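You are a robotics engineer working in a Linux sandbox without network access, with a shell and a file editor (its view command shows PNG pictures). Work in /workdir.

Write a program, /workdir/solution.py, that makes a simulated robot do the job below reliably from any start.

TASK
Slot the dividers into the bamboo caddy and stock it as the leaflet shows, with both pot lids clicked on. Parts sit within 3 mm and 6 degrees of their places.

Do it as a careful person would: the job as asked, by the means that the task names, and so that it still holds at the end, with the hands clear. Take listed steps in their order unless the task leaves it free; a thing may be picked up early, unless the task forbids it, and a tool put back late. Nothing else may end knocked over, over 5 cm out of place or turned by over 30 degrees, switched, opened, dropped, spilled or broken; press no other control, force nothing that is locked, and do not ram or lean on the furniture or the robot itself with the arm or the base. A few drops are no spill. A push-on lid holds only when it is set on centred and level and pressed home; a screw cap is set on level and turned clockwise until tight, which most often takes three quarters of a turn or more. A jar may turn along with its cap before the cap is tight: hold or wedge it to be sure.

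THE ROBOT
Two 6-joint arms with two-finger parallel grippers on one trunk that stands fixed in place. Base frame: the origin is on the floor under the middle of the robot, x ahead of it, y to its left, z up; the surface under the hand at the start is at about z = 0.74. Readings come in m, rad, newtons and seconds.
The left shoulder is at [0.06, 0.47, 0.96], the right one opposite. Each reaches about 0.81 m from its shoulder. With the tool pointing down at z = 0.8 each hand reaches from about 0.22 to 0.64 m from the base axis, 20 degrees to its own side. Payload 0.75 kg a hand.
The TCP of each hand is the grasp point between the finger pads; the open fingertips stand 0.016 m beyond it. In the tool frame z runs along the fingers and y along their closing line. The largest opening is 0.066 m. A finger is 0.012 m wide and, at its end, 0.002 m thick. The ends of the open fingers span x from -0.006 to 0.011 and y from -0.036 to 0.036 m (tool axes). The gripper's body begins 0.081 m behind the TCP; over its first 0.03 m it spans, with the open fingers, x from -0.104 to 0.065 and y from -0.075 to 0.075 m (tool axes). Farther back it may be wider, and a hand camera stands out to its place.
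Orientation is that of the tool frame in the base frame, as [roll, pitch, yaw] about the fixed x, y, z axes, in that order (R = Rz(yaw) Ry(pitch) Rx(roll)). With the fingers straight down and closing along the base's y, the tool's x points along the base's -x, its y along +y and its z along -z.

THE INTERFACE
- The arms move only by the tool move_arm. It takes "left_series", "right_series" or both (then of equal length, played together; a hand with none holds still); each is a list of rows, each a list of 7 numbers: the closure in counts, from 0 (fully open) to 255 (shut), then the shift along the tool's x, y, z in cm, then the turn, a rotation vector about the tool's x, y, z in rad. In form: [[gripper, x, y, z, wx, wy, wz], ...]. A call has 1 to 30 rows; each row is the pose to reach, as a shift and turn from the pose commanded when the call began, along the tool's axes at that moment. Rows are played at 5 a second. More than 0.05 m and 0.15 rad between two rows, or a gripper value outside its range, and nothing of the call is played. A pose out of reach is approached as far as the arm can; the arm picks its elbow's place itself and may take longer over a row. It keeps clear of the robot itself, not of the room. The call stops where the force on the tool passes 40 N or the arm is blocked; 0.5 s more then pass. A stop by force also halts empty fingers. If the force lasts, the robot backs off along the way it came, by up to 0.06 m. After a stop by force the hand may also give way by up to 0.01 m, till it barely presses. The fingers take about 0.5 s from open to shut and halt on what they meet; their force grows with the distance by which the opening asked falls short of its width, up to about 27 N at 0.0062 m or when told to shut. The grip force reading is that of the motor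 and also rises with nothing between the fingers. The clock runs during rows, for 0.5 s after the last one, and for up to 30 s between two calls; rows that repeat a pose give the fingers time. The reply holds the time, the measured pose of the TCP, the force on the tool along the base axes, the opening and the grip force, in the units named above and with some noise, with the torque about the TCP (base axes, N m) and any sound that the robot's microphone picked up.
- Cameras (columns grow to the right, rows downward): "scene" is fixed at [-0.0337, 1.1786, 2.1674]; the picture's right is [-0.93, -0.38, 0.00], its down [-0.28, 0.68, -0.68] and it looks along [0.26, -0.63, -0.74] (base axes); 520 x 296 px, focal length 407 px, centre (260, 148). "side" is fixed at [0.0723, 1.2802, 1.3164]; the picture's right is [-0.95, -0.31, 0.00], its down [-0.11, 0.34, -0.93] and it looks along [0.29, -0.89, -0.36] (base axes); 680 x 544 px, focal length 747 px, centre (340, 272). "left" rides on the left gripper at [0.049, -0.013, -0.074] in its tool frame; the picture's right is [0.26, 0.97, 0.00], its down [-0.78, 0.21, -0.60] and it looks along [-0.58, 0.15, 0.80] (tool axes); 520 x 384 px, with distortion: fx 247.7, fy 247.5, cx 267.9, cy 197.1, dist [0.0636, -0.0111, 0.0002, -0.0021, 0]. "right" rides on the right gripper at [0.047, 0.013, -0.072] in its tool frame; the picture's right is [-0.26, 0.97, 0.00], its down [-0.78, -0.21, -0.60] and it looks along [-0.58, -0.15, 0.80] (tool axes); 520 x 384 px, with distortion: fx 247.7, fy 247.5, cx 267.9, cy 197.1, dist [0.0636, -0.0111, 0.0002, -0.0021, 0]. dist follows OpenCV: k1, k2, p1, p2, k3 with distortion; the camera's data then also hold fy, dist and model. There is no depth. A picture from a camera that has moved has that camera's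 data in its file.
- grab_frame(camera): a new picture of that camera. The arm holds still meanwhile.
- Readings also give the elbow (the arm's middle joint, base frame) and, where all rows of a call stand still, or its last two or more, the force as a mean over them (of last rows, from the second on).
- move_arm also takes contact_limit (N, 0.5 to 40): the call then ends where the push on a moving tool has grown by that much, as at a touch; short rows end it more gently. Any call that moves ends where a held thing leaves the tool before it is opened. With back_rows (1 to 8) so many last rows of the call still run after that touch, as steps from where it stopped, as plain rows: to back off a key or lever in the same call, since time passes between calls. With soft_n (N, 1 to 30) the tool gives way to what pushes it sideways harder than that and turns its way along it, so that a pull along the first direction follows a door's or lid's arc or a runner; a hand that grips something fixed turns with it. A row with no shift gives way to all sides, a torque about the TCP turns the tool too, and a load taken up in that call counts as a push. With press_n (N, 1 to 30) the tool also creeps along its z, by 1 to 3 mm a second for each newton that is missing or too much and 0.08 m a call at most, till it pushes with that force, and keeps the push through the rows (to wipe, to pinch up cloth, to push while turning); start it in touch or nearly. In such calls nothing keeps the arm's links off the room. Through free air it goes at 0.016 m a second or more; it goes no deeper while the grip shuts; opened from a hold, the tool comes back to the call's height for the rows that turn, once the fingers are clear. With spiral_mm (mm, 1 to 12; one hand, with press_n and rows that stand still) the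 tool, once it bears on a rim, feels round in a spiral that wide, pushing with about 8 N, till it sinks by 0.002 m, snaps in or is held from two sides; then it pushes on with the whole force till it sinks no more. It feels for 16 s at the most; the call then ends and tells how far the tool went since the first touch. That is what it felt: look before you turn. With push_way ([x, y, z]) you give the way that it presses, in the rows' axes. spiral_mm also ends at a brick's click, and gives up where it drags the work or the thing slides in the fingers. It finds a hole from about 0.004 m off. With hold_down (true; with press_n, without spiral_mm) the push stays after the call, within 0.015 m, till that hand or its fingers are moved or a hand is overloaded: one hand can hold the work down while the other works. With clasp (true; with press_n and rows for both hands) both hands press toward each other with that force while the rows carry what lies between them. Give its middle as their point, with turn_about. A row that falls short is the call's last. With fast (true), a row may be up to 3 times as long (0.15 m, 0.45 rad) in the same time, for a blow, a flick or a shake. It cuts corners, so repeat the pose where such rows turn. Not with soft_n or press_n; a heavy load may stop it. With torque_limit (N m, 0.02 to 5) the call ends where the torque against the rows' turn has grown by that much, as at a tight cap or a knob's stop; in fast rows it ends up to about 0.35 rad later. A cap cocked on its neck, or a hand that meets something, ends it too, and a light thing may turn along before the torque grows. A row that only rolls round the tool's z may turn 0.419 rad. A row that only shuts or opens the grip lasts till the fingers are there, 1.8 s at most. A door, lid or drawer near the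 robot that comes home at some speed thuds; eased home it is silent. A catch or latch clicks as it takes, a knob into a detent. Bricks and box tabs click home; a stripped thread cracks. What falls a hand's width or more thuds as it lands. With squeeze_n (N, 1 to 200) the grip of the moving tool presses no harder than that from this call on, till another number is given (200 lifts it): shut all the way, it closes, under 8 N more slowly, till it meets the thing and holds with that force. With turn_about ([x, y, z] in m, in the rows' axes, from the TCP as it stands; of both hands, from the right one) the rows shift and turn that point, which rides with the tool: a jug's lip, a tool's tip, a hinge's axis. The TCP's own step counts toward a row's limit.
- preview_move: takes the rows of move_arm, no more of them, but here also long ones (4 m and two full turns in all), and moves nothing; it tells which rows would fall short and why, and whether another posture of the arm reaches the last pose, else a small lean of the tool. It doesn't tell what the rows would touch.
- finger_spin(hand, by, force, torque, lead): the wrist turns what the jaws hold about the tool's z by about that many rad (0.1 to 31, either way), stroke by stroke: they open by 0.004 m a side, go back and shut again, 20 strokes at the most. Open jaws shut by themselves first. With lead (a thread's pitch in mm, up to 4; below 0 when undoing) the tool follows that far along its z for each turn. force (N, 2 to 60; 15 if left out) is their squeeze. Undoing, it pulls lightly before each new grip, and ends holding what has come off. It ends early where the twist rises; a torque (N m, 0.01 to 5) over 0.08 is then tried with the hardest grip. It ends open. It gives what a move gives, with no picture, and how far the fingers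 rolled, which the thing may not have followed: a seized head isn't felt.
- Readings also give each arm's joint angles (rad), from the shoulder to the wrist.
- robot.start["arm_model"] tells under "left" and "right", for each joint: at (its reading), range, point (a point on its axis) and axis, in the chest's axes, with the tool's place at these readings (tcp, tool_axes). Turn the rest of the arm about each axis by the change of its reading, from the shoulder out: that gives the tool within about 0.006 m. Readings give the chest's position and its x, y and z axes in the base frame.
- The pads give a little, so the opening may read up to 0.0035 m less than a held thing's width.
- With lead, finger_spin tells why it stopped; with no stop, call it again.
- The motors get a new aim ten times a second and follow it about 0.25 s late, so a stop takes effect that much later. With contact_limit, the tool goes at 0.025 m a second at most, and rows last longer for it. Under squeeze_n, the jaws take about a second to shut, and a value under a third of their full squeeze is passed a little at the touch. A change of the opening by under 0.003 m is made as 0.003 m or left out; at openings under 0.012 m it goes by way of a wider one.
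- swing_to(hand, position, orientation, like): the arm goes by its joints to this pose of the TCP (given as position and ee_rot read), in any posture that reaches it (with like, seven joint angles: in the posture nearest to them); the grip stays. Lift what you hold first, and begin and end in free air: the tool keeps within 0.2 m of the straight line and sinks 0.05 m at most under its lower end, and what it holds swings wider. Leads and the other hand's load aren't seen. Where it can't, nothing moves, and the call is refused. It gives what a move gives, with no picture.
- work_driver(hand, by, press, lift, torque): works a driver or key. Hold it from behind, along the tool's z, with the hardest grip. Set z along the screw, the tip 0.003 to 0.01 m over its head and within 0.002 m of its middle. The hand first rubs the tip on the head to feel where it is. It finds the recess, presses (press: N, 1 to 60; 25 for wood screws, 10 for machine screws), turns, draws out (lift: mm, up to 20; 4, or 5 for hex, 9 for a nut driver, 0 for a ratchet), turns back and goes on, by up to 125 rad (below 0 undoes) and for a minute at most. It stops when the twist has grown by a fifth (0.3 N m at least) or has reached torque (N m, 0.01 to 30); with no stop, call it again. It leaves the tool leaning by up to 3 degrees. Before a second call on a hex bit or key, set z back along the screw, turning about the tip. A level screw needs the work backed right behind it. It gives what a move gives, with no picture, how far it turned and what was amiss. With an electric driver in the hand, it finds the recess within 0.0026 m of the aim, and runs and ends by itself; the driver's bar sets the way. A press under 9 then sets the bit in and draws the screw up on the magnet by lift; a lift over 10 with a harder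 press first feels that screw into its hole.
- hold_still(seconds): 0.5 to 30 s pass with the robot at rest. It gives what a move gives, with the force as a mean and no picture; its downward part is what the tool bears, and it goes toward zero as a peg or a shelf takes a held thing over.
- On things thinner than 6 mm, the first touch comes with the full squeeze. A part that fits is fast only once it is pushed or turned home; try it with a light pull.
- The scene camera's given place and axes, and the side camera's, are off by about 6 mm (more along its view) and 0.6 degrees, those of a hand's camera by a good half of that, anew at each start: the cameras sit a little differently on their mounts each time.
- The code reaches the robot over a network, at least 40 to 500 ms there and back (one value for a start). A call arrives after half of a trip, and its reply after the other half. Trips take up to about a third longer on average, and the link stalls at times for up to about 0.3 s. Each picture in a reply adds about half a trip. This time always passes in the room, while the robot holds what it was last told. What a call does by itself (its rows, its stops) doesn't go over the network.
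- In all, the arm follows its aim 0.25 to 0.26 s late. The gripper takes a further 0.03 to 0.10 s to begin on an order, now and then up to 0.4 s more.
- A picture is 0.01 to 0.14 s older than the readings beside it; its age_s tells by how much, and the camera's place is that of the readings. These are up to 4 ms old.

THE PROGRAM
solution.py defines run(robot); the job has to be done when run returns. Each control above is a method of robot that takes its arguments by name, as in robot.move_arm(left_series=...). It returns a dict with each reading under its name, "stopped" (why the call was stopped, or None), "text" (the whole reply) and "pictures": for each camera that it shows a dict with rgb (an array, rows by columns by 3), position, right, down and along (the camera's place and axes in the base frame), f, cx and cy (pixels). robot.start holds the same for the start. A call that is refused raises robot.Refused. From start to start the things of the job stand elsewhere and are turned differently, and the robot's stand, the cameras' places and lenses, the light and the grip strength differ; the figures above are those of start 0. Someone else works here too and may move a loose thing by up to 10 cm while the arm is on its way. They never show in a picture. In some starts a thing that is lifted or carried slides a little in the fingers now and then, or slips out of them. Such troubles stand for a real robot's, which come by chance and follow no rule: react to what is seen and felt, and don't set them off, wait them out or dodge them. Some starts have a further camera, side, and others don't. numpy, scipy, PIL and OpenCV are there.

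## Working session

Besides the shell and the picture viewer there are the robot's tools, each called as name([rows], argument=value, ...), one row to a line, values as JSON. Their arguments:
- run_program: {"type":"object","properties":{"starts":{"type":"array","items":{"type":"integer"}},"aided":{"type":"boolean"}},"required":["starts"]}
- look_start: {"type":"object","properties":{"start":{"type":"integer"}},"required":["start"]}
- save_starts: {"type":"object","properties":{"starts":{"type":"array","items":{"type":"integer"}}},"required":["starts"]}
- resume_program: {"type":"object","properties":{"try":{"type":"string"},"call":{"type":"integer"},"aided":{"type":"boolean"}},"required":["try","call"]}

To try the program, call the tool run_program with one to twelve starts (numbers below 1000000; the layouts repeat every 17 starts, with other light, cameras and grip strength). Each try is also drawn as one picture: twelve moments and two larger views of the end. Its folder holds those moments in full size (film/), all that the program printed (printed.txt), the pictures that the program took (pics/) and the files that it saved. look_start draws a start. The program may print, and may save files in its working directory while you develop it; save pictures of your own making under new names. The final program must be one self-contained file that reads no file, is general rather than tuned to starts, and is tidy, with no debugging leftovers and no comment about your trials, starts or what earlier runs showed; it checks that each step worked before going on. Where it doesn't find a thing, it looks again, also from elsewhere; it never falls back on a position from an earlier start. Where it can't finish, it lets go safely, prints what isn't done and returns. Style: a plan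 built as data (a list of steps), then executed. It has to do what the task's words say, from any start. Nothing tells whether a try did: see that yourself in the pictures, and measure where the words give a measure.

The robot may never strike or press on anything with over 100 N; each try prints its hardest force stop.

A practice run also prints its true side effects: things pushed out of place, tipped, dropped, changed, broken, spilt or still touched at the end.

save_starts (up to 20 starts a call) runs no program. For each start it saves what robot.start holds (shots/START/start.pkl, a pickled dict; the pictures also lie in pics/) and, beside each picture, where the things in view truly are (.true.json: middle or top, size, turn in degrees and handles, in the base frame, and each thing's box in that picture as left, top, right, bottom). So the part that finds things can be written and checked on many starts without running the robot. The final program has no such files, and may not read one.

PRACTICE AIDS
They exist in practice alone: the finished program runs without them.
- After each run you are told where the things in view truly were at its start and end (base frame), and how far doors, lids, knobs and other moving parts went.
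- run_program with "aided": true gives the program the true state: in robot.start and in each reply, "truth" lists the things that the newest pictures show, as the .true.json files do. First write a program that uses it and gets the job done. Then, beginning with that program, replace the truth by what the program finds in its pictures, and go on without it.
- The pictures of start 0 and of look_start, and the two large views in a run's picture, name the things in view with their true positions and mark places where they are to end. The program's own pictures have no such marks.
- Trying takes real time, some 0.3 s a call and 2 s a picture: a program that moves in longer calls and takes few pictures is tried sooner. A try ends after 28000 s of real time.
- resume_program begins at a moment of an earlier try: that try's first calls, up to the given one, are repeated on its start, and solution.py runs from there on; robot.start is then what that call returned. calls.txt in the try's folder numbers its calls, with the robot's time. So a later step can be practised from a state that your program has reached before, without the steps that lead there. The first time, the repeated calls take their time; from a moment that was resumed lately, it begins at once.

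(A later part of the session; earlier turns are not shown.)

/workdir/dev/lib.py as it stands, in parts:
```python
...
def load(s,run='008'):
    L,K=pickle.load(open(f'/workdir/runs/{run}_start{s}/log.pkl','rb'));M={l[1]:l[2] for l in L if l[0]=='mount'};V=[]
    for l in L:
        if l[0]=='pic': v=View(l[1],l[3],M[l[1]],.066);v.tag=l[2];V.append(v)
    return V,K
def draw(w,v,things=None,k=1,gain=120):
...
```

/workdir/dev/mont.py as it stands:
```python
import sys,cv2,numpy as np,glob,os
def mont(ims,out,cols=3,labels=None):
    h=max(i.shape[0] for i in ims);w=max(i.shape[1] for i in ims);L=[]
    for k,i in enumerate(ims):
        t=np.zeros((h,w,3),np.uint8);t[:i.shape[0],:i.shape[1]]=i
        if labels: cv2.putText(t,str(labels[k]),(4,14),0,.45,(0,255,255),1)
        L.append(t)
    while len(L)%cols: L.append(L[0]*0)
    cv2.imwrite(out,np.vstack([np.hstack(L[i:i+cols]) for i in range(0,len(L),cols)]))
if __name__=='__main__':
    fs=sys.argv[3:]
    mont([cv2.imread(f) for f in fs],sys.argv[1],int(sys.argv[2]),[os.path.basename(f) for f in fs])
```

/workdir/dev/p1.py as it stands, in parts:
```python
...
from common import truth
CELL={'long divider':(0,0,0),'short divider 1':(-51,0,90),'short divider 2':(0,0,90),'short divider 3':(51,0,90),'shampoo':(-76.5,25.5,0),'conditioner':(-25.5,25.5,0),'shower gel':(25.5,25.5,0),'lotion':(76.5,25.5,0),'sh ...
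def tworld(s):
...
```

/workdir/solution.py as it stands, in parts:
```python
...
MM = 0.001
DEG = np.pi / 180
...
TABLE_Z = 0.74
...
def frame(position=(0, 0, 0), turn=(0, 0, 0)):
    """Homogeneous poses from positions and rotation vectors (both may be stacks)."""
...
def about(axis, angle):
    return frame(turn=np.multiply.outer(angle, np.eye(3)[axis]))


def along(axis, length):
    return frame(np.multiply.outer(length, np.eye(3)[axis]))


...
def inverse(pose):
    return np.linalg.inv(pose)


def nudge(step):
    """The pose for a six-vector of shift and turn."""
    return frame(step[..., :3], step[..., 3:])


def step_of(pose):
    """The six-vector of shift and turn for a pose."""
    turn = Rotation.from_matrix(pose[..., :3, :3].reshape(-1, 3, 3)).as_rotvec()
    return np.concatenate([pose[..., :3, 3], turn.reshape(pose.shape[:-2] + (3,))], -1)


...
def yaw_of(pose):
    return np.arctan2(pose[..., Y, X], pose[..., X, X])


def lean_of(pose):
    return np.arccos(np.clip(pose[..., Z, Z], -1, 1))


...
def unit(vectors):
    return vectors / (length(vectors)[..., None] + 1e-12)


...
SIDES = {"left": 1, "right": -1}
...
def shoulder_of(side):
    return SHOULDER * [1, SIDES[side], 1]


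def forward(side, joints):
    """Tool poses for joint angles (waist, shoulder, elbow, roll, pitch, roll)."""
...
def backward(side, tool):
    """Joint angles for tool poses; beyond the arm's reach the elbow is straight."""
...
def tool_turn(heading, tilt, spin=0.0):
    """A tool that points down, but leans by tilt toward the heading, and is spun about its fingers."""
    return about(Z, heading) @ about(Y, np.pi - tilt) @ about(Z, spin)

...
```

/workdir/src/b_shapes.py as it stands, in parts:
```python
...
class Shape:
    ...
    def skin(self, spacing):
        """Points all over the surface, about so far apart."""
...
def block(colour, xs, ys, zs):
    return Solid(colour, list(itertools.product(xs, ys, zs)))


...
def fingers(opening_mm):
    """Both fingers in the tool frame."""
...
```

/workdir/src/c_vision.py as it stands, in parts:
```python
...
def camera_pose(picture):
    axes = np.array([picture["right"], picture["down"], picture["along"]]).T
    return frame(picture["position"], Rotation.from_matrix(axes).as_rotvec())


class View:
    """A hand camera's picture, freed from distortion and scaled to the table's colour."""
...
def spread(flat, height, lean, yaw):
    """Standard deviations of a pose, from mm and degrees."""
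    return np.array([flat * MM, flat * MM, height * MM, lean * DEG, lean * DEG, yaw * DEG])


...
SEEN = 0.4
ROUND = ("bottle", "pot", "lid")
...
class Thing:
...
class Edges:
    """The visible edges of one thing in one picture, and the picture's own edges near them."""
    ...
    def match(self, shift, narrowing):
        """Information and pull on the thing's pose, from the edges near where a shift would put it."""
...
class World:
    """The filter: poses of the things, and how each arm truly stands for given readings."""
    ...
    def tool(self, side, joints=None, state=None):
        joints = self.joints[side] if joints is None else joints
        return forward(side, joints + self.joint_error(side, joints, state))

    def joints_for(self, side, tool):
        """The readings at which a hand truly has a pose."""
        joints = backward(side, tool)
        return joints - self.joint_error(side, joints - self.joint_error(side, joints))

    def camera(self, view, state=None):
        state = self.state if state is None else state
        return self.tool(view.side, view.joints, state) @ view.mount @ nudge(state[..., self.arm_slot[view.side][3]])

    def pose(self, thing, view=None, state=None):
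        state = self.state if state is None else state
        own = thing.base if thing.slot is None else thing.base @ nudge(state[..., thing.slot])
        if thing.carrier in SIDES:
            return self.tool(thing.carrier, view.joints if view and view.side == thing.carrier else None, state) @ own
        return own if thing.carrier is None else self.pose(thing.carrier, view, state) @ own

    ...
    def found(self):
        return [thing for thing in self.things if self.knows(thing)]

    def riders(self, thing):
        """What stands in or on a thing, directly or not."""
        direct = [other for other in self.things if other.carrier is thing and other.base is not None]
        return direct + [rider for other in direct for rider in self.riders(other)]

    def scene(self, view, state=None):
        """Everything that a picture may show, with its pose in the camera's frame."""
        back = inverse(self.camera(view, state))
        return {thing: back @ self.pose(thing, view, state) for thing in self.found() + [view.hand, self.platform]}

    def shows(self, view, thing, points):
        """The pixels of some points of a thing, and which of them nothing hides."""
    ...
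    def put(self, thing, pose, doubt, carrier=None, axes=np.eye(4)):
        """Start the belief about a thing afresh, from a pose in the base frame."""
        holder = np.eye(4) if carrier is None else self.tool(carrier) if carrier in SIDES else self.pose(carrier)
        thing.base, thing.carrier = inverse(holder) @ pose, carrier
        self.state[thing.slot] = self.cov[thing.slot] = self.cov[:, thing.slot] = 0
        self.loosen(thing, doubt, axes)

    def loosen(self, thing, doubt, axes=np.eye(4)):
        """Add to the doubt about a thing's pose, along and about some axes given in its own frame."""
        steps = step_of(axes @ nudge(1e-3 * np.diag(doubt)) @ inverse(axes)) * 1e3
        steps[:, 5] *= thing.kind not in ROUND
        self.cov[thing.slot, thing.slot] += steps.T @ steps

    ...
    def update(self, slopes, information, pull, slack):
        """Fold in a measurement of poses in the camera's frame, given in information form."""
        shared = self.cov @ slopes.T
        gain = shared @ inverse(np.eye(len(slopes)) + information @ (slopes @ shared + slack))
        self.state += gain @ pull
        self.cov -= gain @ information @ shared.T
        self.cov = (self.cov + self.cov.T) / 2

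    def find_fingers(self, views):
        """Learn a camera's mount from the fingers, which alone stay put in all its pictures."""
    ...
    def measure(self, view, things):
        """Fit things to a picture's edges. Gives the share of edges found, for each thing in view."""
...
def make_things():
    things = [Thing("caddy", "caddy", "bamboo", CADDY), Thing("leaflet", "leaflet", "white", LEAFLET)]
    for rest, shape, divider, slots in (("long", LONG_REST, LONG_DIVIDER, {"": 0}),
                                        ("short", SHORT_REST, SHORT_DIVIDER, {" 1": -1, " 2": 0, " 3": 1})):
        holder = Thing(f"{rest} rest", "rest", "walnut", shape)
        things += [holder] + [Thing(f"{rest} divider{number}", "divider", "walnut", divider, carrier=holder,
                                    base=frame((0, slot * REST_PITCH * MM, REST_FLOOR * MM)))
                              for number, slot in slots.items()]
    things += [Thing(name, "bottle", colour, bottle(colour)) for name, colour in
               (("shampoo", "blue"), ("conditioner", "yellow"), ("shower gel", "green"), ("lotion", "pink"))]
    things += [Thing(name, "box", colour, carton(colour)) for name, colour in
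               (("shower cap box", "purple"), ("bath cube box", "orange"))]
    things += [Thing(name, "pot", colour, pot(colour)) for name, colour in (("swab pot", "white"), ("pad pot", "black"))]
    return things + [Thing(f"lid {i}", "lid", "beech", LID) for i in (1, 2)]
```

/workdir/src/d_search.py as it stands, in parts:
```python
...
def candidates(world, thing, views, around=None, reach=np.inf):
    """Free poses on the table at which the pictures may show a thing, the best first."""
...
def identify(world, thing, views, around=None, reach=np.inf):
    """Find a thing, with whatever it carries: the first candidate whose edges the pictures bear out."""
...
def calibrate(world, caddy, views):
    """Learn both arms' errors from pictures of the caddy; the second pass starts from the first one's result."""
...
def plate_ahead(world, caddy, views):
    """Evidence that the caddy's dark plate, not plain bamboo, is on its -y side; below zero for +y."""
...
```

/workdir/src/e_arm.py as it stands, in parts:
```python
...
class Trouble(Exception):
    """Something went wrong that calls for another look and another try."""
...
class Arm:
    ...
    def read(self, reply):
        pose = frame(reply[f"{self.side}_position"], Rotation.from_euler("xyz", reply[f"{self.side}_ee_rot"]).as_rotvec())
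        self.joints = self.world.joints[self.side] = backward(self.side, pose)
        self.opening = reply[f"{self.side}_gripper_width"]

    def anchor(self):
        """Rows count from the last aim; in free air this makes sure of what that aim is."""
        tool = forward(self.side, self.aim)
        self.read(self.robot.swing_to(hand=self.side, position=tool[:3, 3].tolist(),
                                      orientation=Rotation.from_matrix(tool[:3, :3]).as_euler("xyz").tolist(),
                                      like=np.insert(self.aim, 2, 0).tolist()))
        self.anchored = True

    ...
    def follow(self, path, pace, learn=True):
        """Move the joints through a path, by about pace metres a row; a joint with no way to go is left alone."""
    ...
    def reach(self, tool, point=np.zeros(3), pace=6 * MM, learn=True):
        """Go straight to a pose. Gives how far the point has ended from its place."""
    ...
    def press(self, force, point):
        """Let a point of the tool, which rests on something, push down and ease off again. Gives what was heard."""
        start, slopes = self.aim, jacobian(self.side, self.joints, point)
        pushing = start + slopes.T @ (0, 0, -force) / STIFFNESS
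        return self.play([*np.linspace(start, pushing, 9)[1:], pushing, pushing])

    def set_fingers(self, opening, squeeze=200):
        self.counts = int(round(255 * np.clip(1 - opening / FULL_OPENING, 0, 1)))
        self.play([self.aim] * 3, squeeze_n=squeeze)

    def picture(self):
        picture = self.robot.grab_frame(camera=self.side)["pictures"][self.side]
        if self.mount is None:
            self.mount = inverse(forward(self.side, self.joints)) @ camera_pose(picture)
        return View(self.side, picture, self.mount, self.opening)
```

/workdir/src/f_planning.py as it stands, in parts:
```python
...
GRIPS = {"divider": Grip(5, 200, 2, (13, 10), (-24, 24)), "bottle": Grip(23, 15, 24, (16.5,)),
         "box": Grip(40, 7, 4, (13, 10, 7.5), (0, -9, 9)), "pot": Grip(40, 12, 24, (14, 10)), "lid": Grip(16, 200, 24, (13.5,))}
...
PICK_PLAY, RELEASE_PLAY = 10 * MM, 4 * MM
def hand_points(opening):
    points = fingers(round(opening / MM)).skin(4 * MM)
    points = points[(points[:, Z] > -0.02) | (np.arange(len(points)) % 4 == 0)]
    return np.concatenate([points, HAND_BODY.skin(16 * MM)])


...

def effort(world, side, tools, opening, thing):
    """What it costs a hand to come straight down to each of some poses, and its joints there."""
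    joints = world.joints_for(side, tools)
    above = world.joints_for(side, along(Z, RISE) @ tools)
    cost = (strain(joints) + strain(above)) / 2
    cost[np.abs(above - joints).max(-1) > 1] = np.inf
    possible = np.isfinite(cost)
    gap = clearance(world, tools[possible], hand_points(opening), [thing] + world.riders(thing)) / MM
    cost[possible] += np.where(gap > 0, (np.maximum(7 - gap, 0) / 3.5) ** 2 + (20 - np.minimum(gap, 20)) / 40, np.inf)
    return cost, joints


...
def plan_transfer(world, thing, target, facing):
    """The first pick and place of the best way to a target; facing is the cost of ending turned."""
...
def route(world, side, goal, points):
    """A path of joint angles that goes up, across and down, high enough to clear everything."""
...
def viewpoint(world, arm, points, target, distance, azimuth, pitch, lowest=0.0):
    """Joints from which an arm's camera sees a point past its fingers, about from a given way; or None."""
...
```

```bash
cd /workdir; cat > src/g_job.py <<'E'

# ----------------------------------------------------------------- the job

@dataclass(frozen=True)
class Step:
    """Put a part (any one whose name begins so) at x, y, z in mm and a yaw in degrees on its base."""
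    part: str
    base: str
    place: tuple

    @property
    def seat(self):
        return frame(np.array(self.place[:3]) * MM, (0, 0, self.place[3] * DEG))


def cell(column, row):
    """A compartment, counted from the left as seen from the plate."""
    return (column - 2.5) * PITCH, {"front": -0.5, "back": 0.5}[row] * PITCH, FLOOR, 0


PLAN = [
    Step("long divider", "caddy", (0, 0, FLOOR, 0)),
    Step("short divider", "caddy", (-PITCH, 0, FLOOR, 90)),
    Step("short divider", "caddy", (0, 0, FLOOR, 90)),
    Step("short divider", "caddy", (PITCH, 0, FLOOR, 90)),
    Step("shampoo", "caddy", cell(1, "back")),
    Step("conditioner", "caddy", cell(2, "back")),
    Step("shower gel", "caddy", cell(3, "back")),
    Step("lotion", "caddy", cell(4, "back")),
    Step("shower cap box", "caddy", cell(2, "front")),
    Step("bath cube box", "caddy", cell(3, "front")),
    Step("swab pot", "caddy", cell(1, "front")),
    Step("pad pot", "caddy", cell(4, "front")),
    Step("lid", "swab pot", (0, 0, 58 - PLUG, 0)),
    Step("lid", "pad pot", (0, 0, 58 - PLUG, 0)),
]
TRIES = 6
IN_HAND = np.array([1.2 * MM, 0.3 * MM, 1.2 * MM, 0.6 * DEG, 2 * DEG, 0.3 * DEG])


class Job:
    def __init__(self, robot):
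        self.world = World(make_things())
        self.named = {thing.name: thing for thing in self.world.things}
        self.arms = {side: Arm(robot, side, self.world) for side in SIDES}
        self.caddy, self.busy, self.views = self.named["caddy"], None, []

    # -- moving and looking

    def held(self, arm):
        return next((thing for thing in self.world.things if thing.carrier == arm.side), None)

    def points(self, arm):
        """The hand and what it holds, in the tool's frame."""
        points, thing = [hand_points(arm.opening)], self.held(arm)
        if thing:
            points.append(place(self.world.local(thing), thing.shape.skin(8 * MM)))
        return np.concatenate(points)

    def travel(self, arm, joints):
        arm.follow(route(self.world, arm.side, joints, self.points(arm)), 0.02 if self.held(arm) else 0.04)
        if not arm.anchored:
            arm.anchor()

    def park(self, arm):
        self.travel(arm, backward(arm.side, frame((0.27, 0.5 * SIDES[arm.side], 1.05)) @ tool_turn(0, 0)))

    def use(self, side):
        """The arm of a side, once the other one is out of its way."""
        if self.busy not in (None, side):
            self.park(self.arms[self.busy])
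        self.busy = side
        return self.arms[side]

    def look(self, arm):
        """Take a picture and measure what it shows. Gives the share of edges found for each thing."""
        self.views.append(arm.picture())
        return self.world.measure(self.views[-1], [thing for thing in self.world.found() if thing.kind != "leaflet"])

    def face(self, side, target, distance, swing, pitch, lowest=0.0):
        """Aim a camera at a point, swung aside from the way the arm reaches to it. Gives the arm, if it can."""
        arm, away = self.arms[side], target - shoulder_of(side)
        joints = viewpoint(self.world, arm, hand_points(FULL_OPENING), target, distance,
                           np.arctan2(away[Y], away[X]) + swing, pitch, lowest)
        if joints is None:
            return None
        self.use(side)
        self.travel(arm, joints)
        if arm.counts:
            arm.set_fingers(FULL_OPENING)
        return arm

    def pictures(self, side, shots, lowest):
        """Pictures for a list of (target, distance, swing, pitch)."""
        views = [arm.picture() for shot in shots if (arm := self.face(side, *shot, lowest))]
        self.views += views
        return views

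    def sweep(self, side, swing):
        """Pictures of one half of the table, from well above everything."""
        spots = [np.array([x, y * SIDES[side], 0.76]) for y in (0.42, 0.12) for x in (0.32, 0.58)]
        return self.pictures(side, [(spot, 0.38, turn, 25 * DEG) for turn, order in ((swing, 1), (-swing, -1))
                                    for spot in spots[::order]], 0.92)

    def survey(self):
        """Calibrate both arms and find everything."""
        world = self.world
        for arm in self.arms.values():
            arm.aim = backward(arm.side, along(Z, 0.03) @ forward(arm.side, arm.joints))
            arm.anchor()
            self.park(arm)
        for side in SIDES:
            world.find_fingers(self.sweep(side, 50 * DEG))
        leaflet = self.named["leaflet"]
        world.put(leaflet, next(candidates(world, leaflet, self.views)), ON_TABLE)
        world.put(self.caddy, next(candidates(world, self.caddy, self.views)), ON_TABLE)
        middle = world.pose(self.caddy)[:3, 3] + (0, 0, 0.02)
        for side in list(SIDES)[::-1]:
            self.pictures(side, [(middle, 0.22, swing * DEG, 30 * DEG) for swing in (-120, -45, 45, 120)], 0.87)
        if not calibrate(world, self.caddy, self.views):
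            raise Trouble("the caddy isn't seen")
        if plate_ahead(world, self.caddy, self.views) < 0:
            world.turn(self.caddy, np.pi)
        for thing in world.things:
            if thing.kind == "divider":
                world.loosen(thing, IN_REST)
        loose = [thing for thing in world.things if thing.base is None]
        for thing in sorted(loose, key=lambda thing: thing.kind in ("rest", "lid")):
            if not identify(world, thing, self.views):
                print("missing", thing.name)

    # -- picking and placing

    def pick(self, arm, thing, grasp):
        world, grip = self.world, GRIPS[thing.kind]

        def over(height):
            return along(Z, height) @ world.pose(thing) @ grasp

        self.travel(arm, world.joints_for(arm.side, over(0.07)))
        arm.set_fingers(grip.width * MM + PICK_PLAY + 6 * MM)
        self.look(arm)
        arm.reach(over(0.026))
        world.loosen(thing, spread(1, 0, 0, 0.5))
        if self.look(arm).get(thing, 0) < SEEN:
            raise Trouble(f"the {thing.name} isn't where it was")
        arm.set_fingers(grip.width * MM + PICK_PLAY)
        for height in (0.018, 0.005, 0):
            arm.reach(over(height), pace=4 * MM)
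        arm.set_fingers(0, grip.squeeze)
        if not -4.5 * MM < arm.opening - grip.width * MM < 2.5 * MM:
            raise Trouble(f"the fingers missed the {thing.name}")
        hold = inverse(world.pose(thing)) @ world.tool(arm.side)
        world.put(thing, world.tool(arm.side) @ inverse(squared_up(thing, hold)), IN_HAND, arm.side, hold)
        arm.reach(along(Z, 0.025) @ world.tool(arm.side), learn=False)
        if self.look(arm).get(thing, 0) < SEEN:
            raise Trouble(f"the {thing.name} isn't seen in the hand")

    def place(self, arm, thing, base, seat):
        world = self.world

        def goal():
            return seat if base is None else world.pose(base) @ seat

        def over(height):
            return along(Z, height) @ goal() @ inverse(world.local(thing))

        def lower(height, **options):
            return arm.reach(over(height), world.local(thing)[:3, 3], 4 * MM, **options)

        entry = PLUG * MM if thing.kind == "lid" else 0 if base is None else base.shape.height - seat[Z, 3]
        self.travel(arm, world.joints_for(arm.side, over(entry + 0.035)))
        world.loosen(thing, IN_HAND / 2, inverse(world.local(thing)))
        self.look(arm)
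        lower(entry + 0.014)
        self.look(arm)
        lower(entry + 0.008)
        lower(entry + 0.004)
        self.look(arm)
        lower(entry + 0.002)
        for height in [entry - 0.005] + [h for h in (0.02, 0.008, 0.003) if h < entry - 0.008]:
            miss = lower(height, learn=False)
            if miss[Z] > 3 * MM:
                self.look(arm)
        lower(-2 * MM, learn=False)
        if thing.kind == "lid":
            print(arm.press(25, world.local(thing)[:3, 3]))
            arm.follow([arm.joints], 1, learn=False)
        self.look(arm)
        pose = world.pose(thing)
        arm.set_fingers(GRIPS[thing.kind].width * MM + RELEASE_PLAY)
        world.put(thing, pose, spread(1, 1.5, 1.5, 1.5), base)
        if base:
            world.loosen(self.caddy if base.kind == "pot" else base, spread(0.7, 0, 0, 0.4))
        arm.reach(along(Z, 0.025) @ world.tool(arm.side), learn=False)
        arm.set_fingers(FULL_OPENING)
        self.look(arm)

    def carry_out(self, step):
        world, base = self.world, self.named[step.base]
        spare = [thing for thing in world.found() if thing.name.startswith(step.part) and thing not in world.riders(self.caddy)]
        thing = spare[0]
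        for _ in range(3):
            way = plan_transfer(world, thing, world.pose(base) @ step.seat, 0)
            carrier, seat = way.stopover or (base, step.seat)
            arm = self.use(way.side)
            self.pick(arm, thing, way.grasp)
            self.place(arm, thing, carrier, seat @ about(Z, way.turn))
            if not way.stopover:
                return


def run(robot):
    job = Job(robot)
    job.survey()
    for step in PLAN:
        job.carry_out(step)
    job.park(job.arms[job.busy])
E
python - <<'E'
p='/workdir/src/c_vision.py';s=open(p).read()
s=s.replace('''    def pose(self, thing, view=None, state=None):
        state = self.state if state is None else state
        own = thing.base if thing.slot is None else thing.base @ nudge(state[..., thing.slot])
''','''    def local(self, thing, state=None):
        """A thing's pose in its carrier's frame."""
        state = self.state if state is None else state
        return thing.base if thing.slot is None else thing.base @ nudge(state[..., thing.slot])

    def pose(self, thing, view=None, state=None):
        own = self.local(thing, state)
''')
s=s.replace('''    def loosen(self''','''    def turn(self, thing, angle):
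        """Count a symmetric thing's yaw from another side of it."""
        change = np.eye(len(self.state))
        change[thing.slot, thing.slot] = block_diag(*[about(Z, -angle)[:3, :3]] * 2)
        thing.base, self.state, self.cov = thing.base @ about(Z, angle), change @ self.state, change @ self.cov @ change.T

    def loosen(self''')
open(p,'w').write(s)
p='/workdir/src/f_planning.py';s=open(p).read()
s=s.replace('''def effort(''','''def squared_up(thing, hold):
    """A tool pose in a thing's frame, as it is once the pads have centred the thing and lie flat on it."""
    closing = unit(hold[:3, Y] * (1, 1, 0))
    closing = closing if thing.kind in ROUND else np.round(closing)
    return frame(hold[:3, 3] - closing * (closing @ hold[:3, 3]), np.cross(hold[:3, Y], closing)) @ along(X, 0) @ np.block(
        [[hold[:3, :3], np.zeros((3, 1))], [np.eye(4)[3]]])


def effort(''')
s=s.replace('''    return frame(hold[:3, 3] - closing * (closing @ hold[:3, 3]), np.cross(hold[:3, Y], closing)) @ along(X, 0) @ np.block(
        [[hold[:3, :3], np.zeros((3, 1))], [np.eye(4)[3]]])
''','''    spot = hold[:3, 3]
    return frame(spot - closing * (closing @ spot), np.cross(hold[:3, Y], closing)) @ frame(-spot) @ hold
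''')
open(p,'w').write(s)
E
cat > dev/footer.py <<'E'


# ======== dev footer
import pickle,time,traceback,sys,os,builtins
np.set_printoptions(precision=1,suppress=True,linewidth=200)
_log=open('log.txt','w');_S={'n':0,'calls':0,'truth':None,'t':0};_P=[]
def L(*a): builtins.print(*a,file=_log,flush=True)
def print(*a): L('##',*a)
class _R:
    def __init__(s,r): s.r=r;s.start=r.start;s.Refused=r.Refused
    def __getattr__(s,n):
        def f(**k):
            r=getattr(s.r,n)(**k);_S['calls']+=1;_S['t']=r.get('time',_S['t']);_S['last']=r
            if r.get('truth'): _S['truth']=r['truth']
            x=[l for l in r['text'].split('\n') if not any(l.startswith(p) for p in('time','left_','right_','chest','left ','right '))]
            if x and n!='grab_frame': L('   text:',*x)
            return r
        return f
def _draw(w,v):
    im=np.clip(v.rgb[...,::-1]*130,0,255).astype(np.uint8);im=cv2.resize(im,None,fx=2,fy=2,interpolation=cv2.INTER_CUBIC);poses=w.scene(v);up=w.camera(v)[Z,:3]
    for t in w.found()+[v.hand]:
        e=Edges(v,t,poses,up,np.zeros((6,6)))
        if e.count:
            e.match(np.zeros(6),0)
            for p,g in zip(e.pixel,e.weight.sum(1)): cv2.circle(im,tuple(((p+.5)*2-.5).round().astype(int).tolist()),1,(0,255,0) if g>.34 else (0,0,255),-1)
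    return im
def _f(T): s=step_of(T);return np.r_[s[:3]/MM,s[3:]/DEG]
def _wrap(c,n,after=None,before=None):
    o=getattr(c,n)
    def f(s,*a,**k):
        b=before(s,*a,**k) if before else None
        r=o(s,*a,**k)
        if after: after(s,r,b,*a,**k)
        return r
    setattr(c,n,f)
def _snap(w): return w.state.copy(),w.cov.copy(),[(t.base,t.carrier.name if isinstance(t.carrier,Thing) else t.carrier) for t in w.things],dict(w.joints),dict(w.pictured)
def _look0(j,arm): return _snap(j.world),{t:j.world.pose(t) for t in j.world.found()}
def _look(j,r,b,arm):
    v=j.views[-1];_S['n']+=1;w=j.world;h=j.held(arm);f=_S.get('focus')
    os.makedirs('ov',exist_ok=True)
    vv=copy.copy(v);vv.rgb=v.rgb.astype(np.float16);d=dict(vv.__dict__);d['hand']=arm.opening
    pickle.dump((d,b[0],_snap(w)),open('ov/%03d.pkl'%_S['n'],'wb'))
    L('  look',_S['n'],'call',_S['calls'],' '.join('%s=%d'%(t.name.replace('divider','d').replace(' ',''),100*x) for t,x in r.items() if t is f or t is j.caddy or x<.45),
      *(['| d',_f(inverse(b[1][f])@w.pose(f))] if f in b[1] else []),*(['| in',f.carrier.name,_f(w.local(f)@about(Z,-np.round(yaw_of(w.local(f))/(np.pi/2))*np.pi/2 if f.kind not in ROUND else -yaw_of(w.local(f))))] if f and isinstance(f.carrier,Thing) else []))
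_wrap(Job,'look',_look,_look0)
def _reach(a,r,b,tool,*x,**k):
    e=_f(frame(-tool[:3,3])@a.world.tool(a.side)@inverse(tool)@frame(tool[:3,3]))
    L('    reach z=%.1f miss'%((tool[2,3]-TABLE_Z)/MM),r/MM,'rot',e[3:],'w %.1f'%(a.opening/MM),'F',_S['last'][a.side+'_contact_force'])
_wrap(Arm,'reach',_reach)
_wrap(Arm,'set_fingers',lambda a,r,b,o,*x:L('    fingers %.1f -> %.1f'%(o/MM,a.opening/MM),_S['last'][a.side+'_finger_force']))
def _pick0(j,arm,t,g): _S['focus']=t;L('PICK',t.name,arm.side,'tilt %d'%(lean_of(g@about(X,np.pi))/DEG+.5),'^' if g[2,0]>.01 else 'v',g[:3,3]/MM,'call',_S['calls'],'t',_S['t'])
_wrap(Job,'pick',None,_pick0)
_wrap(Job,'place',None,lambda j,arm,t,b,s:L('PLACE',t.name,b and b.name,s[:3,3]/MM,'held',_f(inverse(j.world.local(t)))[:3],'call',_S['calls']))
_run=run
def run(robot):
    t0=time.time()
    try: _run(_R(robot))
    except Exception: L(traceback.format_exc());builtins.print(traceback.format_exc()[-300:])
    builtins.print('calls',_S['calls'],'clock',_S['t'],'cpu',round(time.process_time()),'wall',round(time.time()-t0))
E
cat > build.sh <<'E'
#!/bin/bash
cd /workdir; cat src/*.py > solution.py; for f in "$@"; do cat dev/$f.py >> solution.py; done; python -c "import ast;ast.parse(open('/workdir/solution.py').read())"
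E
chmod +x build.sh; ./build.sh footer
```

```text
(no output)
```

run_program(starts=[9])

```text
start 9: the program ran to its end; ended at 12 s after 5 calls; force stops 0; side effects: none; picture: runs/009_start9/film.png
truly, at the start (base frame, m): bamboo caddy middle [0.415, 0.154, 0.762], turned -95.0 degrees; long divider middle [0.229, 0.132, 0.764], turned -87.0 degrees; short divider middle [0.268, 0.362, 0.764], turned -92.0 degrees; short divider middle [0.308, 0.361, 0.764], turned -92.0 degrees; short divider middle [0.348, 0.359, 0.764], turned -92.0 degrees; mini shampoo middle [0.388, -0.123, 0.785], turned -76.0 degrees; mini conditioner middle [0.28, -0.208, 0.785], turned -95.0 degrees; mini shower gel middle [0.325, -0.298, 0.785], turned 55.0 degrees; mini lotion middle [0.545, 0.204, 0.785], turned -46.0 degrees; swab pot middle [0.493, 0.485, 0.769], turned 117.0 degrees; cotton pad pot middle [0.279, 0.564, 0.769], turned 71.0 degrees; shower cap box middle [0.28, -0.015, 0.77], turned 128.0 degrees; bath cube box middle [0.489, -0.183, 0.77], turned -149.0 degrees; pot lid middle [0.322, 0.491, 0.754], turned -44.0 degrees; pot lid middle [0.518, 0.34, 0.754], turned -175.0 degrees; slotted rest middle [0.229, 0.132, 0.748], turned -87.0 degrees
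truly, at the end (base frame, m): bamboo caddy middle [0.415, 0.154, 0.762], turned -95.0 degrees; long divider middle [0.229, 0.132, 0.764], turned -87.0 degrees; short divider middle [0.268, 0.362, 0.764], turned -92.0 degrees; short divider middle [0.308, 0.361, 0.764], turned -92.0 degrees; short divider middle [0.348, 0.359, 0.764], turned -92.0 degrees; mini shampoo middle [0.388, -0.123, 0.785], turned -76.0 degrees; mini conditioner middle [0.28, -0.208, 0.785], turned -95.0 degrees; mini shower gel middle [0.325, -0.298, 0.785], turned 55.0 degrees; mini lotion middle [0.545, 0.204, 0.785], turned -46.0 degrees; swab pot middle [0.493, 0.485, 0.769], turned 117.0 degrees; cotton pad pot middle [0.279, 0.564, 0.769], turned 71.0 degrees; shower cap box middle [0.28, -0.015, 0.77], turned 128.0 degrees; bath cube box middle [0.489, -0.183, 0.77], turned -149.0 degrees; pot lid middle [0.322, 0.491, 0.754], turned -44.0 degrees; pot lid middle [0.518, 0.34, 0.754], turned -175.0 degrees; slotted rest middle [0.308, 0.361, 0.748], turned -92.0 degrees
p.arctan2(away[Y], away[X]) + swing, pitch, lowest)
  File "solution.py", line 1168, in viewpoint
    cameras = tools @ arm.mount
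              ~~~~~~^~~~~~~~~~~
ValueError: matmul: Input operand 1 does not have enough dimensions (has 0, gufunc core with signature (n?,k),(k,m?)->(n?,m?) requires 1)

calls 5 clock 11.6 cpu 1 wall 5
```

```bash
cd /workdir; python - <<'E'
p='/workdir/src/g_job.py';s=open(p).read()
s=s.replace('''            arm.anchor()
            self.park(arm)
''','''            arm.anchor()
            self.park(arm)
            arm.find_mount()
''')
open(p,'w').write(s)
p='/workdir/src/e_arm.py';s=open(p).read()
i=s.index('    def picture(self)')
s=s[:i]+'''    def find_mount(self):
        """Where the readings have the camera on the hand."""
        self.read(self.robot.hold_still(seconds=1))
        picture = self.robot.grab_frame(camera=self.side)["pictures"][self.side]
        self.mount = inverse(forward(self.side, self.joints)) @ camera_pose(picture)

    def picture(self):
        return View(self.side, self.robot.grab_frame(camera=self.side)["pictures"][self.side], self.mount, self.opening)
'''
open(p,'w').write(s)
E
./build.sh footer; python -m pyflakes solution.py 2>&1 | head
```

```text
python3.13: No module named pyflakes
```

run_program(starts=[9])

```text
start 9: the program ran to its end; ended at 257 s after 121 calls; force stops 1, the hardest at 40 N; side effects: caddy short is still touched; picture: runs/010_start9/film.png
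truly, at the start (base frame, m): bamboo caddy middle [0.415, 0.154, 0.762], turned -95.0 degrees; long divider middle [0.229, 0.132, 0.764], turned -87.0 degrees; short divider middle [0.268, 0.362, 0.764], turned -92.0 degrees; short divider middle [0.308, 0.361, 0.764], turned -92.0 degrees; short divider middle [0.348, 0.359, 0.764], turned -92.0 degrees; mini shampoo middle [0.388, -0.123, 0.785], turned -76.0 degrees; mini conditioner middle [0.28, -0.208, 0.785], turned -95.0 degrees; mini shower gel middle [0.325, -0.298, 0.785], turned 55.0 degrees; mini lotion middle [0.545, 0.204, 0.785], turned -46.0 degrees; swab pot middle [0.493, 0.485, 0.769], turned 117.0 degrees; cotton pad pot middle [0.279, 0.564, 0.769], turned 71.0 degrees; shower cap box middle [0.28, -0.015, 0.77], turned 128.0 degrees; bath cube box middle [0.489, -0.183, 0.77], turned -149.0 degrees; pot lid middle [0.322, 0.491, 0.754], turned -44.0 degrees; pot lid middle [0.518, 0.34, 0.754], turned -175.0 degrees; slotted rest middle [0.229, 0.132, 0.748], turned -87.0 degrees
truly, at the end (base frame, m): bamboo caddy middle [0.417, 0.152, 0.762], turned -95.0 degrees; long divider middle [0.418, 0.152, 0.782], turned -95.0 degrees; short divider middle [0.268, 0.362, 0.764], turned -92.0 degrees; short divider middle [0.308, 0.361, 0.764], turned -92.0 degrees; short divider middle [0.422, 0.203, 0.792], turned 175.0 degrees; mini shampoo middle [0.388, -0.123, 0.785], turned -76.0 degrees; mini conditioner middle [0.28, -0.208, 0.785], turned -95.0 degrees; mini shower gel middle [0.325, -0.298, 0.785], turned 55.0 degrees; mini lotion middle [0.545, 0.204, 0.785], turned -46.0 degrees; swab pot middle [0.493, 0.485, 0.769], turned 117.0 degrees; cotton pad pot middle [0.279, 0.564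, 0.769], turned 71.0 degrees; shower cap box middle [0.28, -0.015, 0.77], turned 128.0 degrees; bath cube box middle [0.489, -0.183, 0.77], turned -149.0 degrees; pot lid middle [0.322, 0.491, 0.754], turned -44.0 degrees; pot lid middle [0.518, 0.34, 0.754], turned -175.0 degrees; slotted rest middle [0.308, 0.361, 0.748], turned -92.0 degrees
, line 936, in play
    raise Trouble(f"the {self.side} arm was stopped: {reply['stopped']}")
<run_path>.Trouble: the left arm was stopped: stopped in row 8 (left hand): the force on the tool passed its limit at 40 N (the readings are from after the stop); the commanded pose is now the measured one

calls 121 clock 256.6 cpu 27 wall 170
```

```bash
cd /workdir; cut -c1-220 runs/010_start9/log.txt | head -120
```

```text
PICK long divider left tilt 0 v [24. -0. 39.] call 63 t 136.0
    fingers 21.0 -> 21.6 0.0
  look 1 call 66 caddy=93 longd=60 | d [ 0.   0.4  0.   0.6 -0.   0. ] | in long rest [ 0.3  0.3  6.   0.1 -0.   0. ]
    reach z=71.0 miss [ 0.8 -0.5  0.2] rot [-0.2 -0.4  0. ] w 21.6 F [1.5, -3.4, 6.4]
  look 2 call 68 longd=66 | d [-0.   0.2 -0.   0.1 -0.   0. ] | in long rest [ 0.2  0.4  6.   0.2 -0.   0.1]
    fingers 15.0 -> 15.6 0.0
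    reach z=63.0 miss [-1.9  1.8 -2. ] rot [ 0.5  0.1 -0.3] w 15.6 F [-3.8, 8.9, 2.8]
    reach z=50.0 miss [0.9 0.6 0. ] rot [ 0.1  0.  -0.3] w 15.6 F [-0.6, -0.7, 5.9]
    reach z=45.0 miss [ 0.9 -0.1  0.1] rot [ 0.1  0.  -0.5] w 15.6 F [2.0, -0.8, 5.5]
    fingers 0.0 -> 3.9 32.7
    reach z=69.9 miss [-0.4 -0.5 -1.5] rot [-0.2  0.2 -0.1] w 3.9 F [-0.1, 1.7, -10.8]
  look 3 call 75 caddy=100 longd=57 shortd1=40 | d [ 0.  -1.3 -1.3 -1.  -0.5  0.3]
PLACE long divider caddy [0. 0. 4.] held [23.6  0.5 39.8] call 75
  look 4 call 78 caddy=95 longd=73 | d [ 0.1  1.7 -0.6  0.9  0.2 -0.4]
    reach z=98.4 miss [-0.4 -1.1 -0. ] rot [-0.1  0.2 -0.2] w 3.9 F [2.4, -1.5, 4.7]
  look 5 call 80 caddy=95 longd=86 | d [ 0.8  0.2 -0.8 -0.  -0.8 -0.1]
    reach z=92.9 miss [ 1.2  1.9 -0.1] rot [ 0.4 -0.3  0. ] w 3.9 F [0.9, -1.5, 6.0]
    reach z=88.9 miss [ 2.4 -2.   2. ] rot [-0.2 -0.3  0.5] w 3.9 F [-9.1, 5.8, 3.4]
  look 6 call 83 caddy=95 longd=87 | d [ 0.3  0.1 -0.6 -0.1 -0.3 -0. ]
    reach z=87.3 miss [-2.   1.4 -1.2] rot [ 0.5  0.2 -0.4] w 3.9 F [2.7, -1.5, 5.7]
    reach z=80.3 miss [ 0.2 -0.3  0.8] rot [ 0.1 -0.3 -0.4] w 3.9 F [2.2, -2.5, 6.3]
    reach z=65.3 miss [0.3 0.3 0.6] rot [ 0.1 -0.2 -0.2] w 3.9 F [1.2, -0.9, 7.8]
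    reach z=53.3 miss [1.  0.6 6.4] rot [ 0.1 -0.3 -0.2] w 3.9 F [1.8, 1.9, 17.7]
  look 7 call 88 caddy=95 longd=58 | d [ 0.1  0.7  0.1  0.1  0.1 -0.1]
    reach z=48.0 miss [ 0.5  0.7 11.4] rot [ 0.1 -0.2 -0.3] w 3.9 F [-6.4, 7.1, 24.3]
  look 8 call 90 caddy=94 longd=68 | d [-0.1  0.2  0.3 -0.   0.4 -0.1]
    reach z=42.9 miss [ 1.4 -1.3 14.9] rot [-0.5 -0.3 -0.5] w 3.9 F [-19.3, 17.8, 27.6]
  look 9 call 92 caddy=60 longd=70 | d [-0.4  0.4  0.6 -0.   0.4 -0.1]
    fingers 9.0 -> 9.6 0.0
    reach z=69.0 miss [ 0.1 -0.5 -1.9] rot [0.1 0.1 0.1] w 9.6 F [-1.3, 0.6, -8.8]
    fingers 66.0 -> 66.0 0.1
  look 10 call 96 caddy=91 longd=84 shortrest=41 | d [-0.1  0.4  1.5 -0.3  1.9 -1. ] | in caddy [ 0.9 -0.2 19.2  0.7 -2.8 -1.3]
PICK short divider 1 left tilt 0 v [-24.   0.  39.] call 96 t 208.0
    fingers 21.0 -> 20.7 0.1
  look 11 call 99 shortrest=32 shortd1=92 | d [ 0.3 -0.3 -0.   0.2  0.  -0.1] | in short rest [ -0.1 -40.    6.1  -0.2   0.   -0.1]
    reach z=71.2 miss [-1.2  0.8 -1.3] rot [ 0.3  0.5 -0.1] w 20.7 F [-1.9, 1.2, 7.0]
  look 12 call 101 shortrest=30 shortd1=89 | d [-0.1 -0.3 -0.  -0.1  0.  -0.1] | in short rest [ -0.2 -40.2   6.1  -0.3   0.   -0.2]
    fingers 15.0 -> 14.7 0.0
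    reach z=63.2 miss [ 1.5 -0.7  0.5] rot [-0.  -0.4 -0.3] w 14.7 F [2.8, -1.0, 6.2]
    reach z=50.2 miss [ 0.5 -0.7  0.9] rot [ 0.  -0.4 -0.3] w 14.7 F [2.0, -0.7, 6.3]
    reach z=45.2 miss [-0.2  0.1  0. ] rot [ 0.  -0.3  0. ] w 14.7 F [2.5, -2.1, 7.4]
    fingers 0.0 -> 3.9 33.6
    reach z=70.0 miss [ 0.8 -0.5 -1.2] rot [0.1 0.3 0. ] w 3.9 F [-0.6, 0.7, -10.8]
  look 13 call 108 shortrest=31 shortd1=67 | d [-0.5 -0.8 -0.1 -1.2 -0.1 -0.2]
PLACE short divider 1 caddy [-51.   0.   4.] held [-23.2   0.1  38.6] call 108
  look 14 call 111 caddy=65 longd=18 shortd1=35 | d [ 0.3 -0.   0.1 -0.  -0.   0.1]
    reach z=96.7 miss [ 0.5  0.2 -0. ] rot [0.1 0.  0.3] w 3.9 F [2.9, -2.1, 5.4]
  look 15 call 113 caddy=62 longd=19 shortd1=32 | d [-0.1 -0.1  0.1  0.   0.  -0. ]
    reach z=90.7 miss [ 0.   0.3 -0.1] rot [ 0.  -0.1  0.4] w 3.9 F [2.0, 0.2, 4.9]
    reach z=86.7 miss [ 0.8 -1.2  1. ] rot [0.1 0.2 0.3] w 3.9 F [-12.0, 10.9, 2.5]
  look 16 call 116 caddy=65 longd=15 shortd1=33 | d [-0.1 -0.1 -0.   0.   0.  -0. ]
    reach z=84.7 miss [ 0.1 -0.5 -0.1] rot [-0.1 -0.   0.3] w 3.9 F [1.4, -2.0, 5.6]
    reach z=77.7 miss [ 0.7 -0.9  1. ] rot [-0.2 -0.1  0.1] w 3.9 F [1.3, -1.3, 5.4]
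    reach z=62.7 miss [ 0.1 -1.3  8.5] rot [-0.7 -0.5  0.2] w 3.9 F [-2.9, 0.0, 20.3]
  look 17 call 120 caddy=78 longd=2 shortd1=44 | d [-0.7  0.3 -0.1  0.2 -0.1  0.1]
   text: stops so far: 1, the hardest at 40 N stopped in row 8 (left hand): the force on the tool passed its limit at 40 N (the readings are from after the stop); the commanded pose is now the measured one
Traceback (most recent call last):
  File "solution.py", line 1463, in run
    try: _run(_R(robot))
         ~~~~^^^^^^^^^^^
  File "solution.py", line 1405, in run
    job.carry_out(step)
    ~~~~~~~~~~~~~^^^^^^
  File "solution.py", line 1396, in carry_out
    self.place(arm, thing, carrier, seat @ about(Z, way.turn))
    ~~~~~~~~~~^^^^^^^^^^^^^^^^^^^^^^^^^^^^^^^^^^^^^^^^^^^^^^^^
  File "solution.py", line 1438, in f
    r=o(s,*a,**k)
  File "solution.py", line 1370, in place
    miss = lower(height, learn=False)
  File "solution.py", line 1357, in lower
    return arm.reach(over(height), world.local(thing)[:3, 3], 4 * MM, **options)
           ~~~~~~~~~^^^^^^^^^^^^^^^^^^^^^^^^^^^^^^^^^^^^^^^^^^^^^^^^^^^^^^^^^^^^
  File "solution.py", line 1438, in f
    r=o(s,*a,**k)
  File "solution.py", line 968, in reach
    self.follow(path + [self.steer(tool, point)], pace, learn)
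    ~~~~~~~~~~~^^^^^^^^^^^^^^^^^^^^^^^^^^^^^^^^^^^^^^^^^^^^^^^
  File "solution.py", line 949, in follow
    self.play(aims)
    ~~~~~~~~~^^^^^^
  File "solution.py", line 936, in play
    raise Trouble(f"the {self.side} arm was stopped: {reply['stopped']}")
<run_path>.Trouble: the left arm was stopped: stopped in row 8 (left hand): the force on the tool passed its limit at 40 N (the readings are from after the stop); the commanded pose is now the measured one
```

```bash
cd /workdir/dev; cat > ov.py <<'E'
from lib import *
def restore(w,snap):
    w.state,w.cov=snap[0].copy(),snap[1].copy();T={t.name:t for t in w.things}
    for t,(b,c) in zip(w.things,snap[2]): t.base=b;t.carrier=T.get(c,c)
    w.joints,w.pictured=dict(snap[3]),dict(snap[4]);return T
def getlook(run,n,after=True):
    d,b,a=pickle.load(open(glob.glob(f'/workdir/runs/{run}*/ov/{n:03d}.pkl')[0],'rb'));v=View.__new__(View);v.__dict__.update(d);v.rgb=v.rgb.astype(np.float32)
    v.hand=Thing("fingers","fingers","hand",fingers(round(d['hand']/MM,1)),base=np.eye(4),carrier=v.side)
    w=World(make_things());T=restore(w,a if after else b);return w,T,v
if __name__=='__main__':
    run=sys.argv[1];k=float(os.environ.get('K',1));ims=[];N=list(map(int,sys.argv[2:]));box=eval(os.environ.get('BOX','0,520,0,384'))
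    for n in N:
        w,T,v=getlook(run,n);im=draw(w,v,None,k,130) if not os.environ.get('RAW') else cv2.resize(np.clip(v.rgb[...,::-1]*130,0,255).astype(np.uint8),None,fx=k,fy=k,interpolation=cv2.INTER_CUBIC)
        x0,x1,y0,y1=(int(b*k) for b in box);ims.append(im[y0:y1,x0:x1])
    mont(ims,'/workdir/pics/a.png',min(len(N),max(1,int(1900/ims[0].shape[1]))),N)
E
K=1.2 BOX=0,520,0,300 python ov.py 010 2 3 5 8 10 12 13 15 17
```

```text
(no output)
```

View /workdir/pics/a.png

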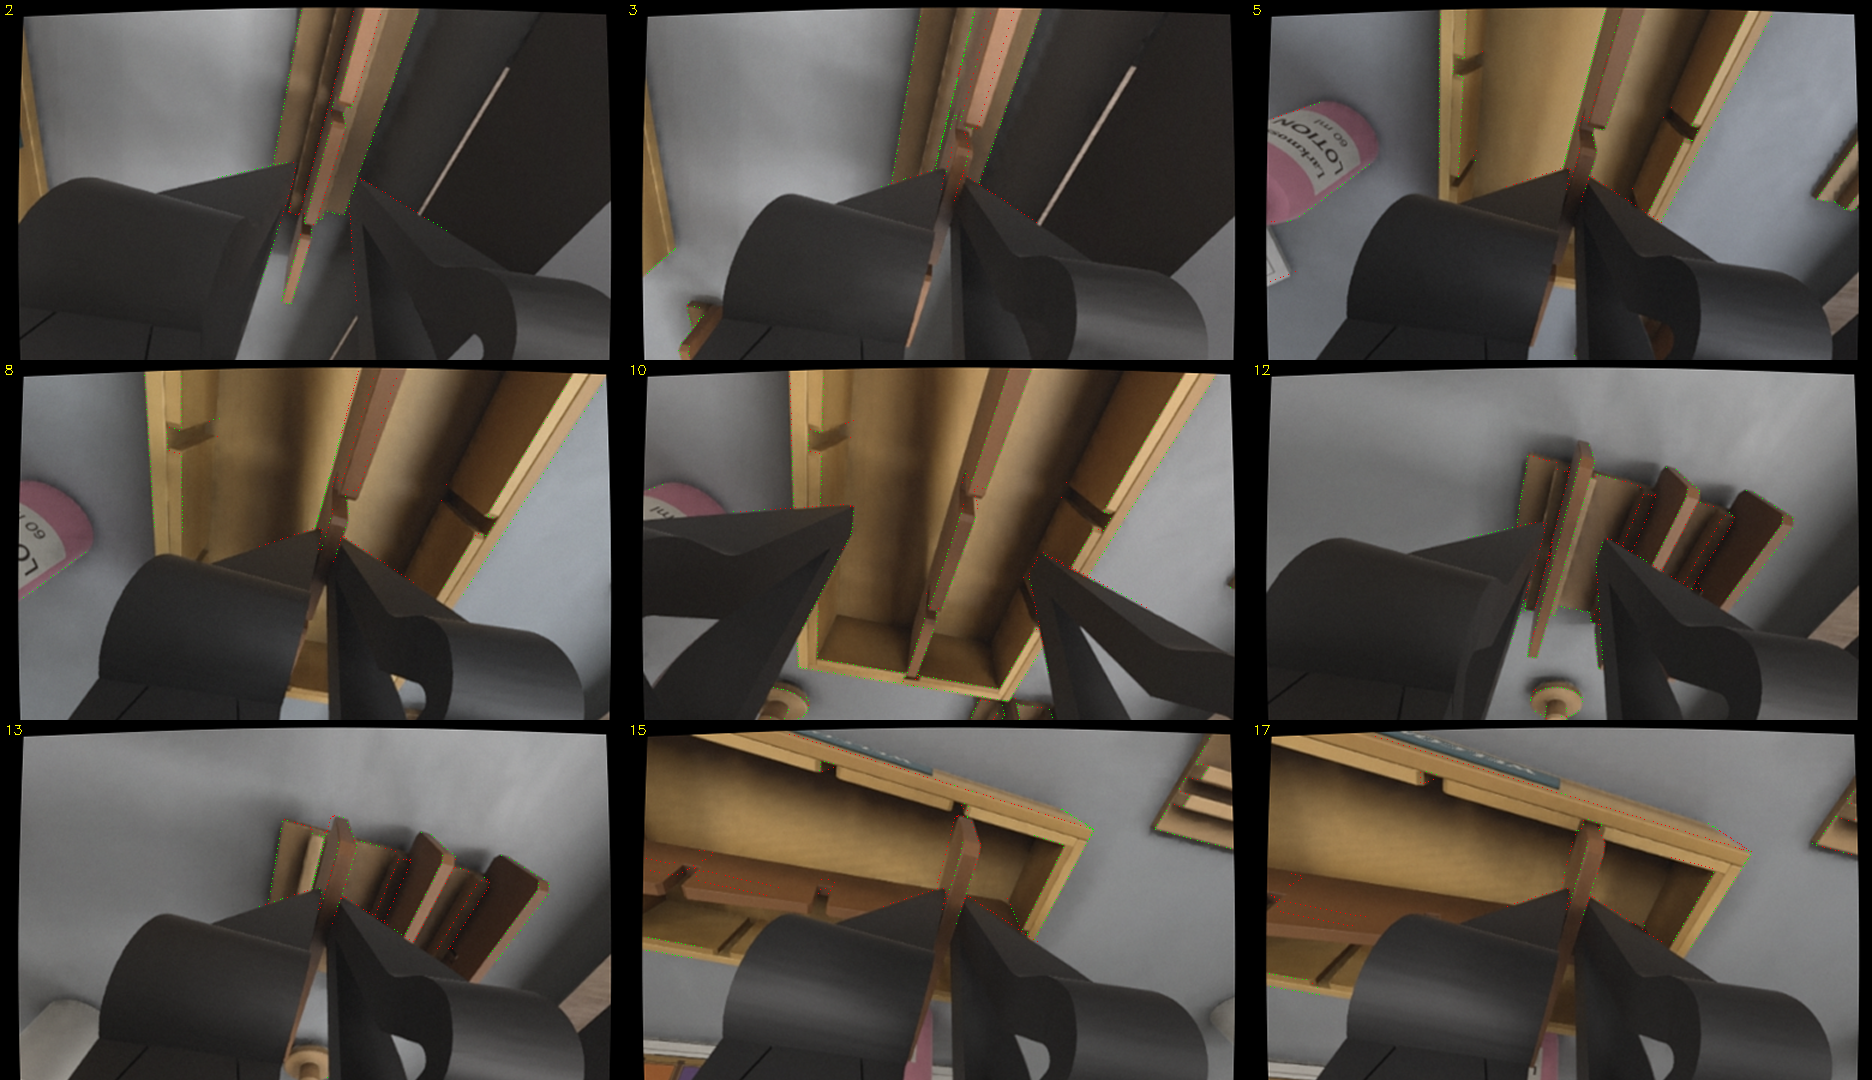

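```bash
cd /workdir; ls runs/010_start9/film; cd dev; RAW=1 K=3 BOX=100,400,0,300 python ov.py 010 10 14
```

```text
00_0s.png
01_19s.png
02_37s.png
03_59s.png
04_82s.png
05_98s.png
06_120s.png
07_136s.png
08_174s.png
09_203s.png
10_227s.png
11_257s.png
```

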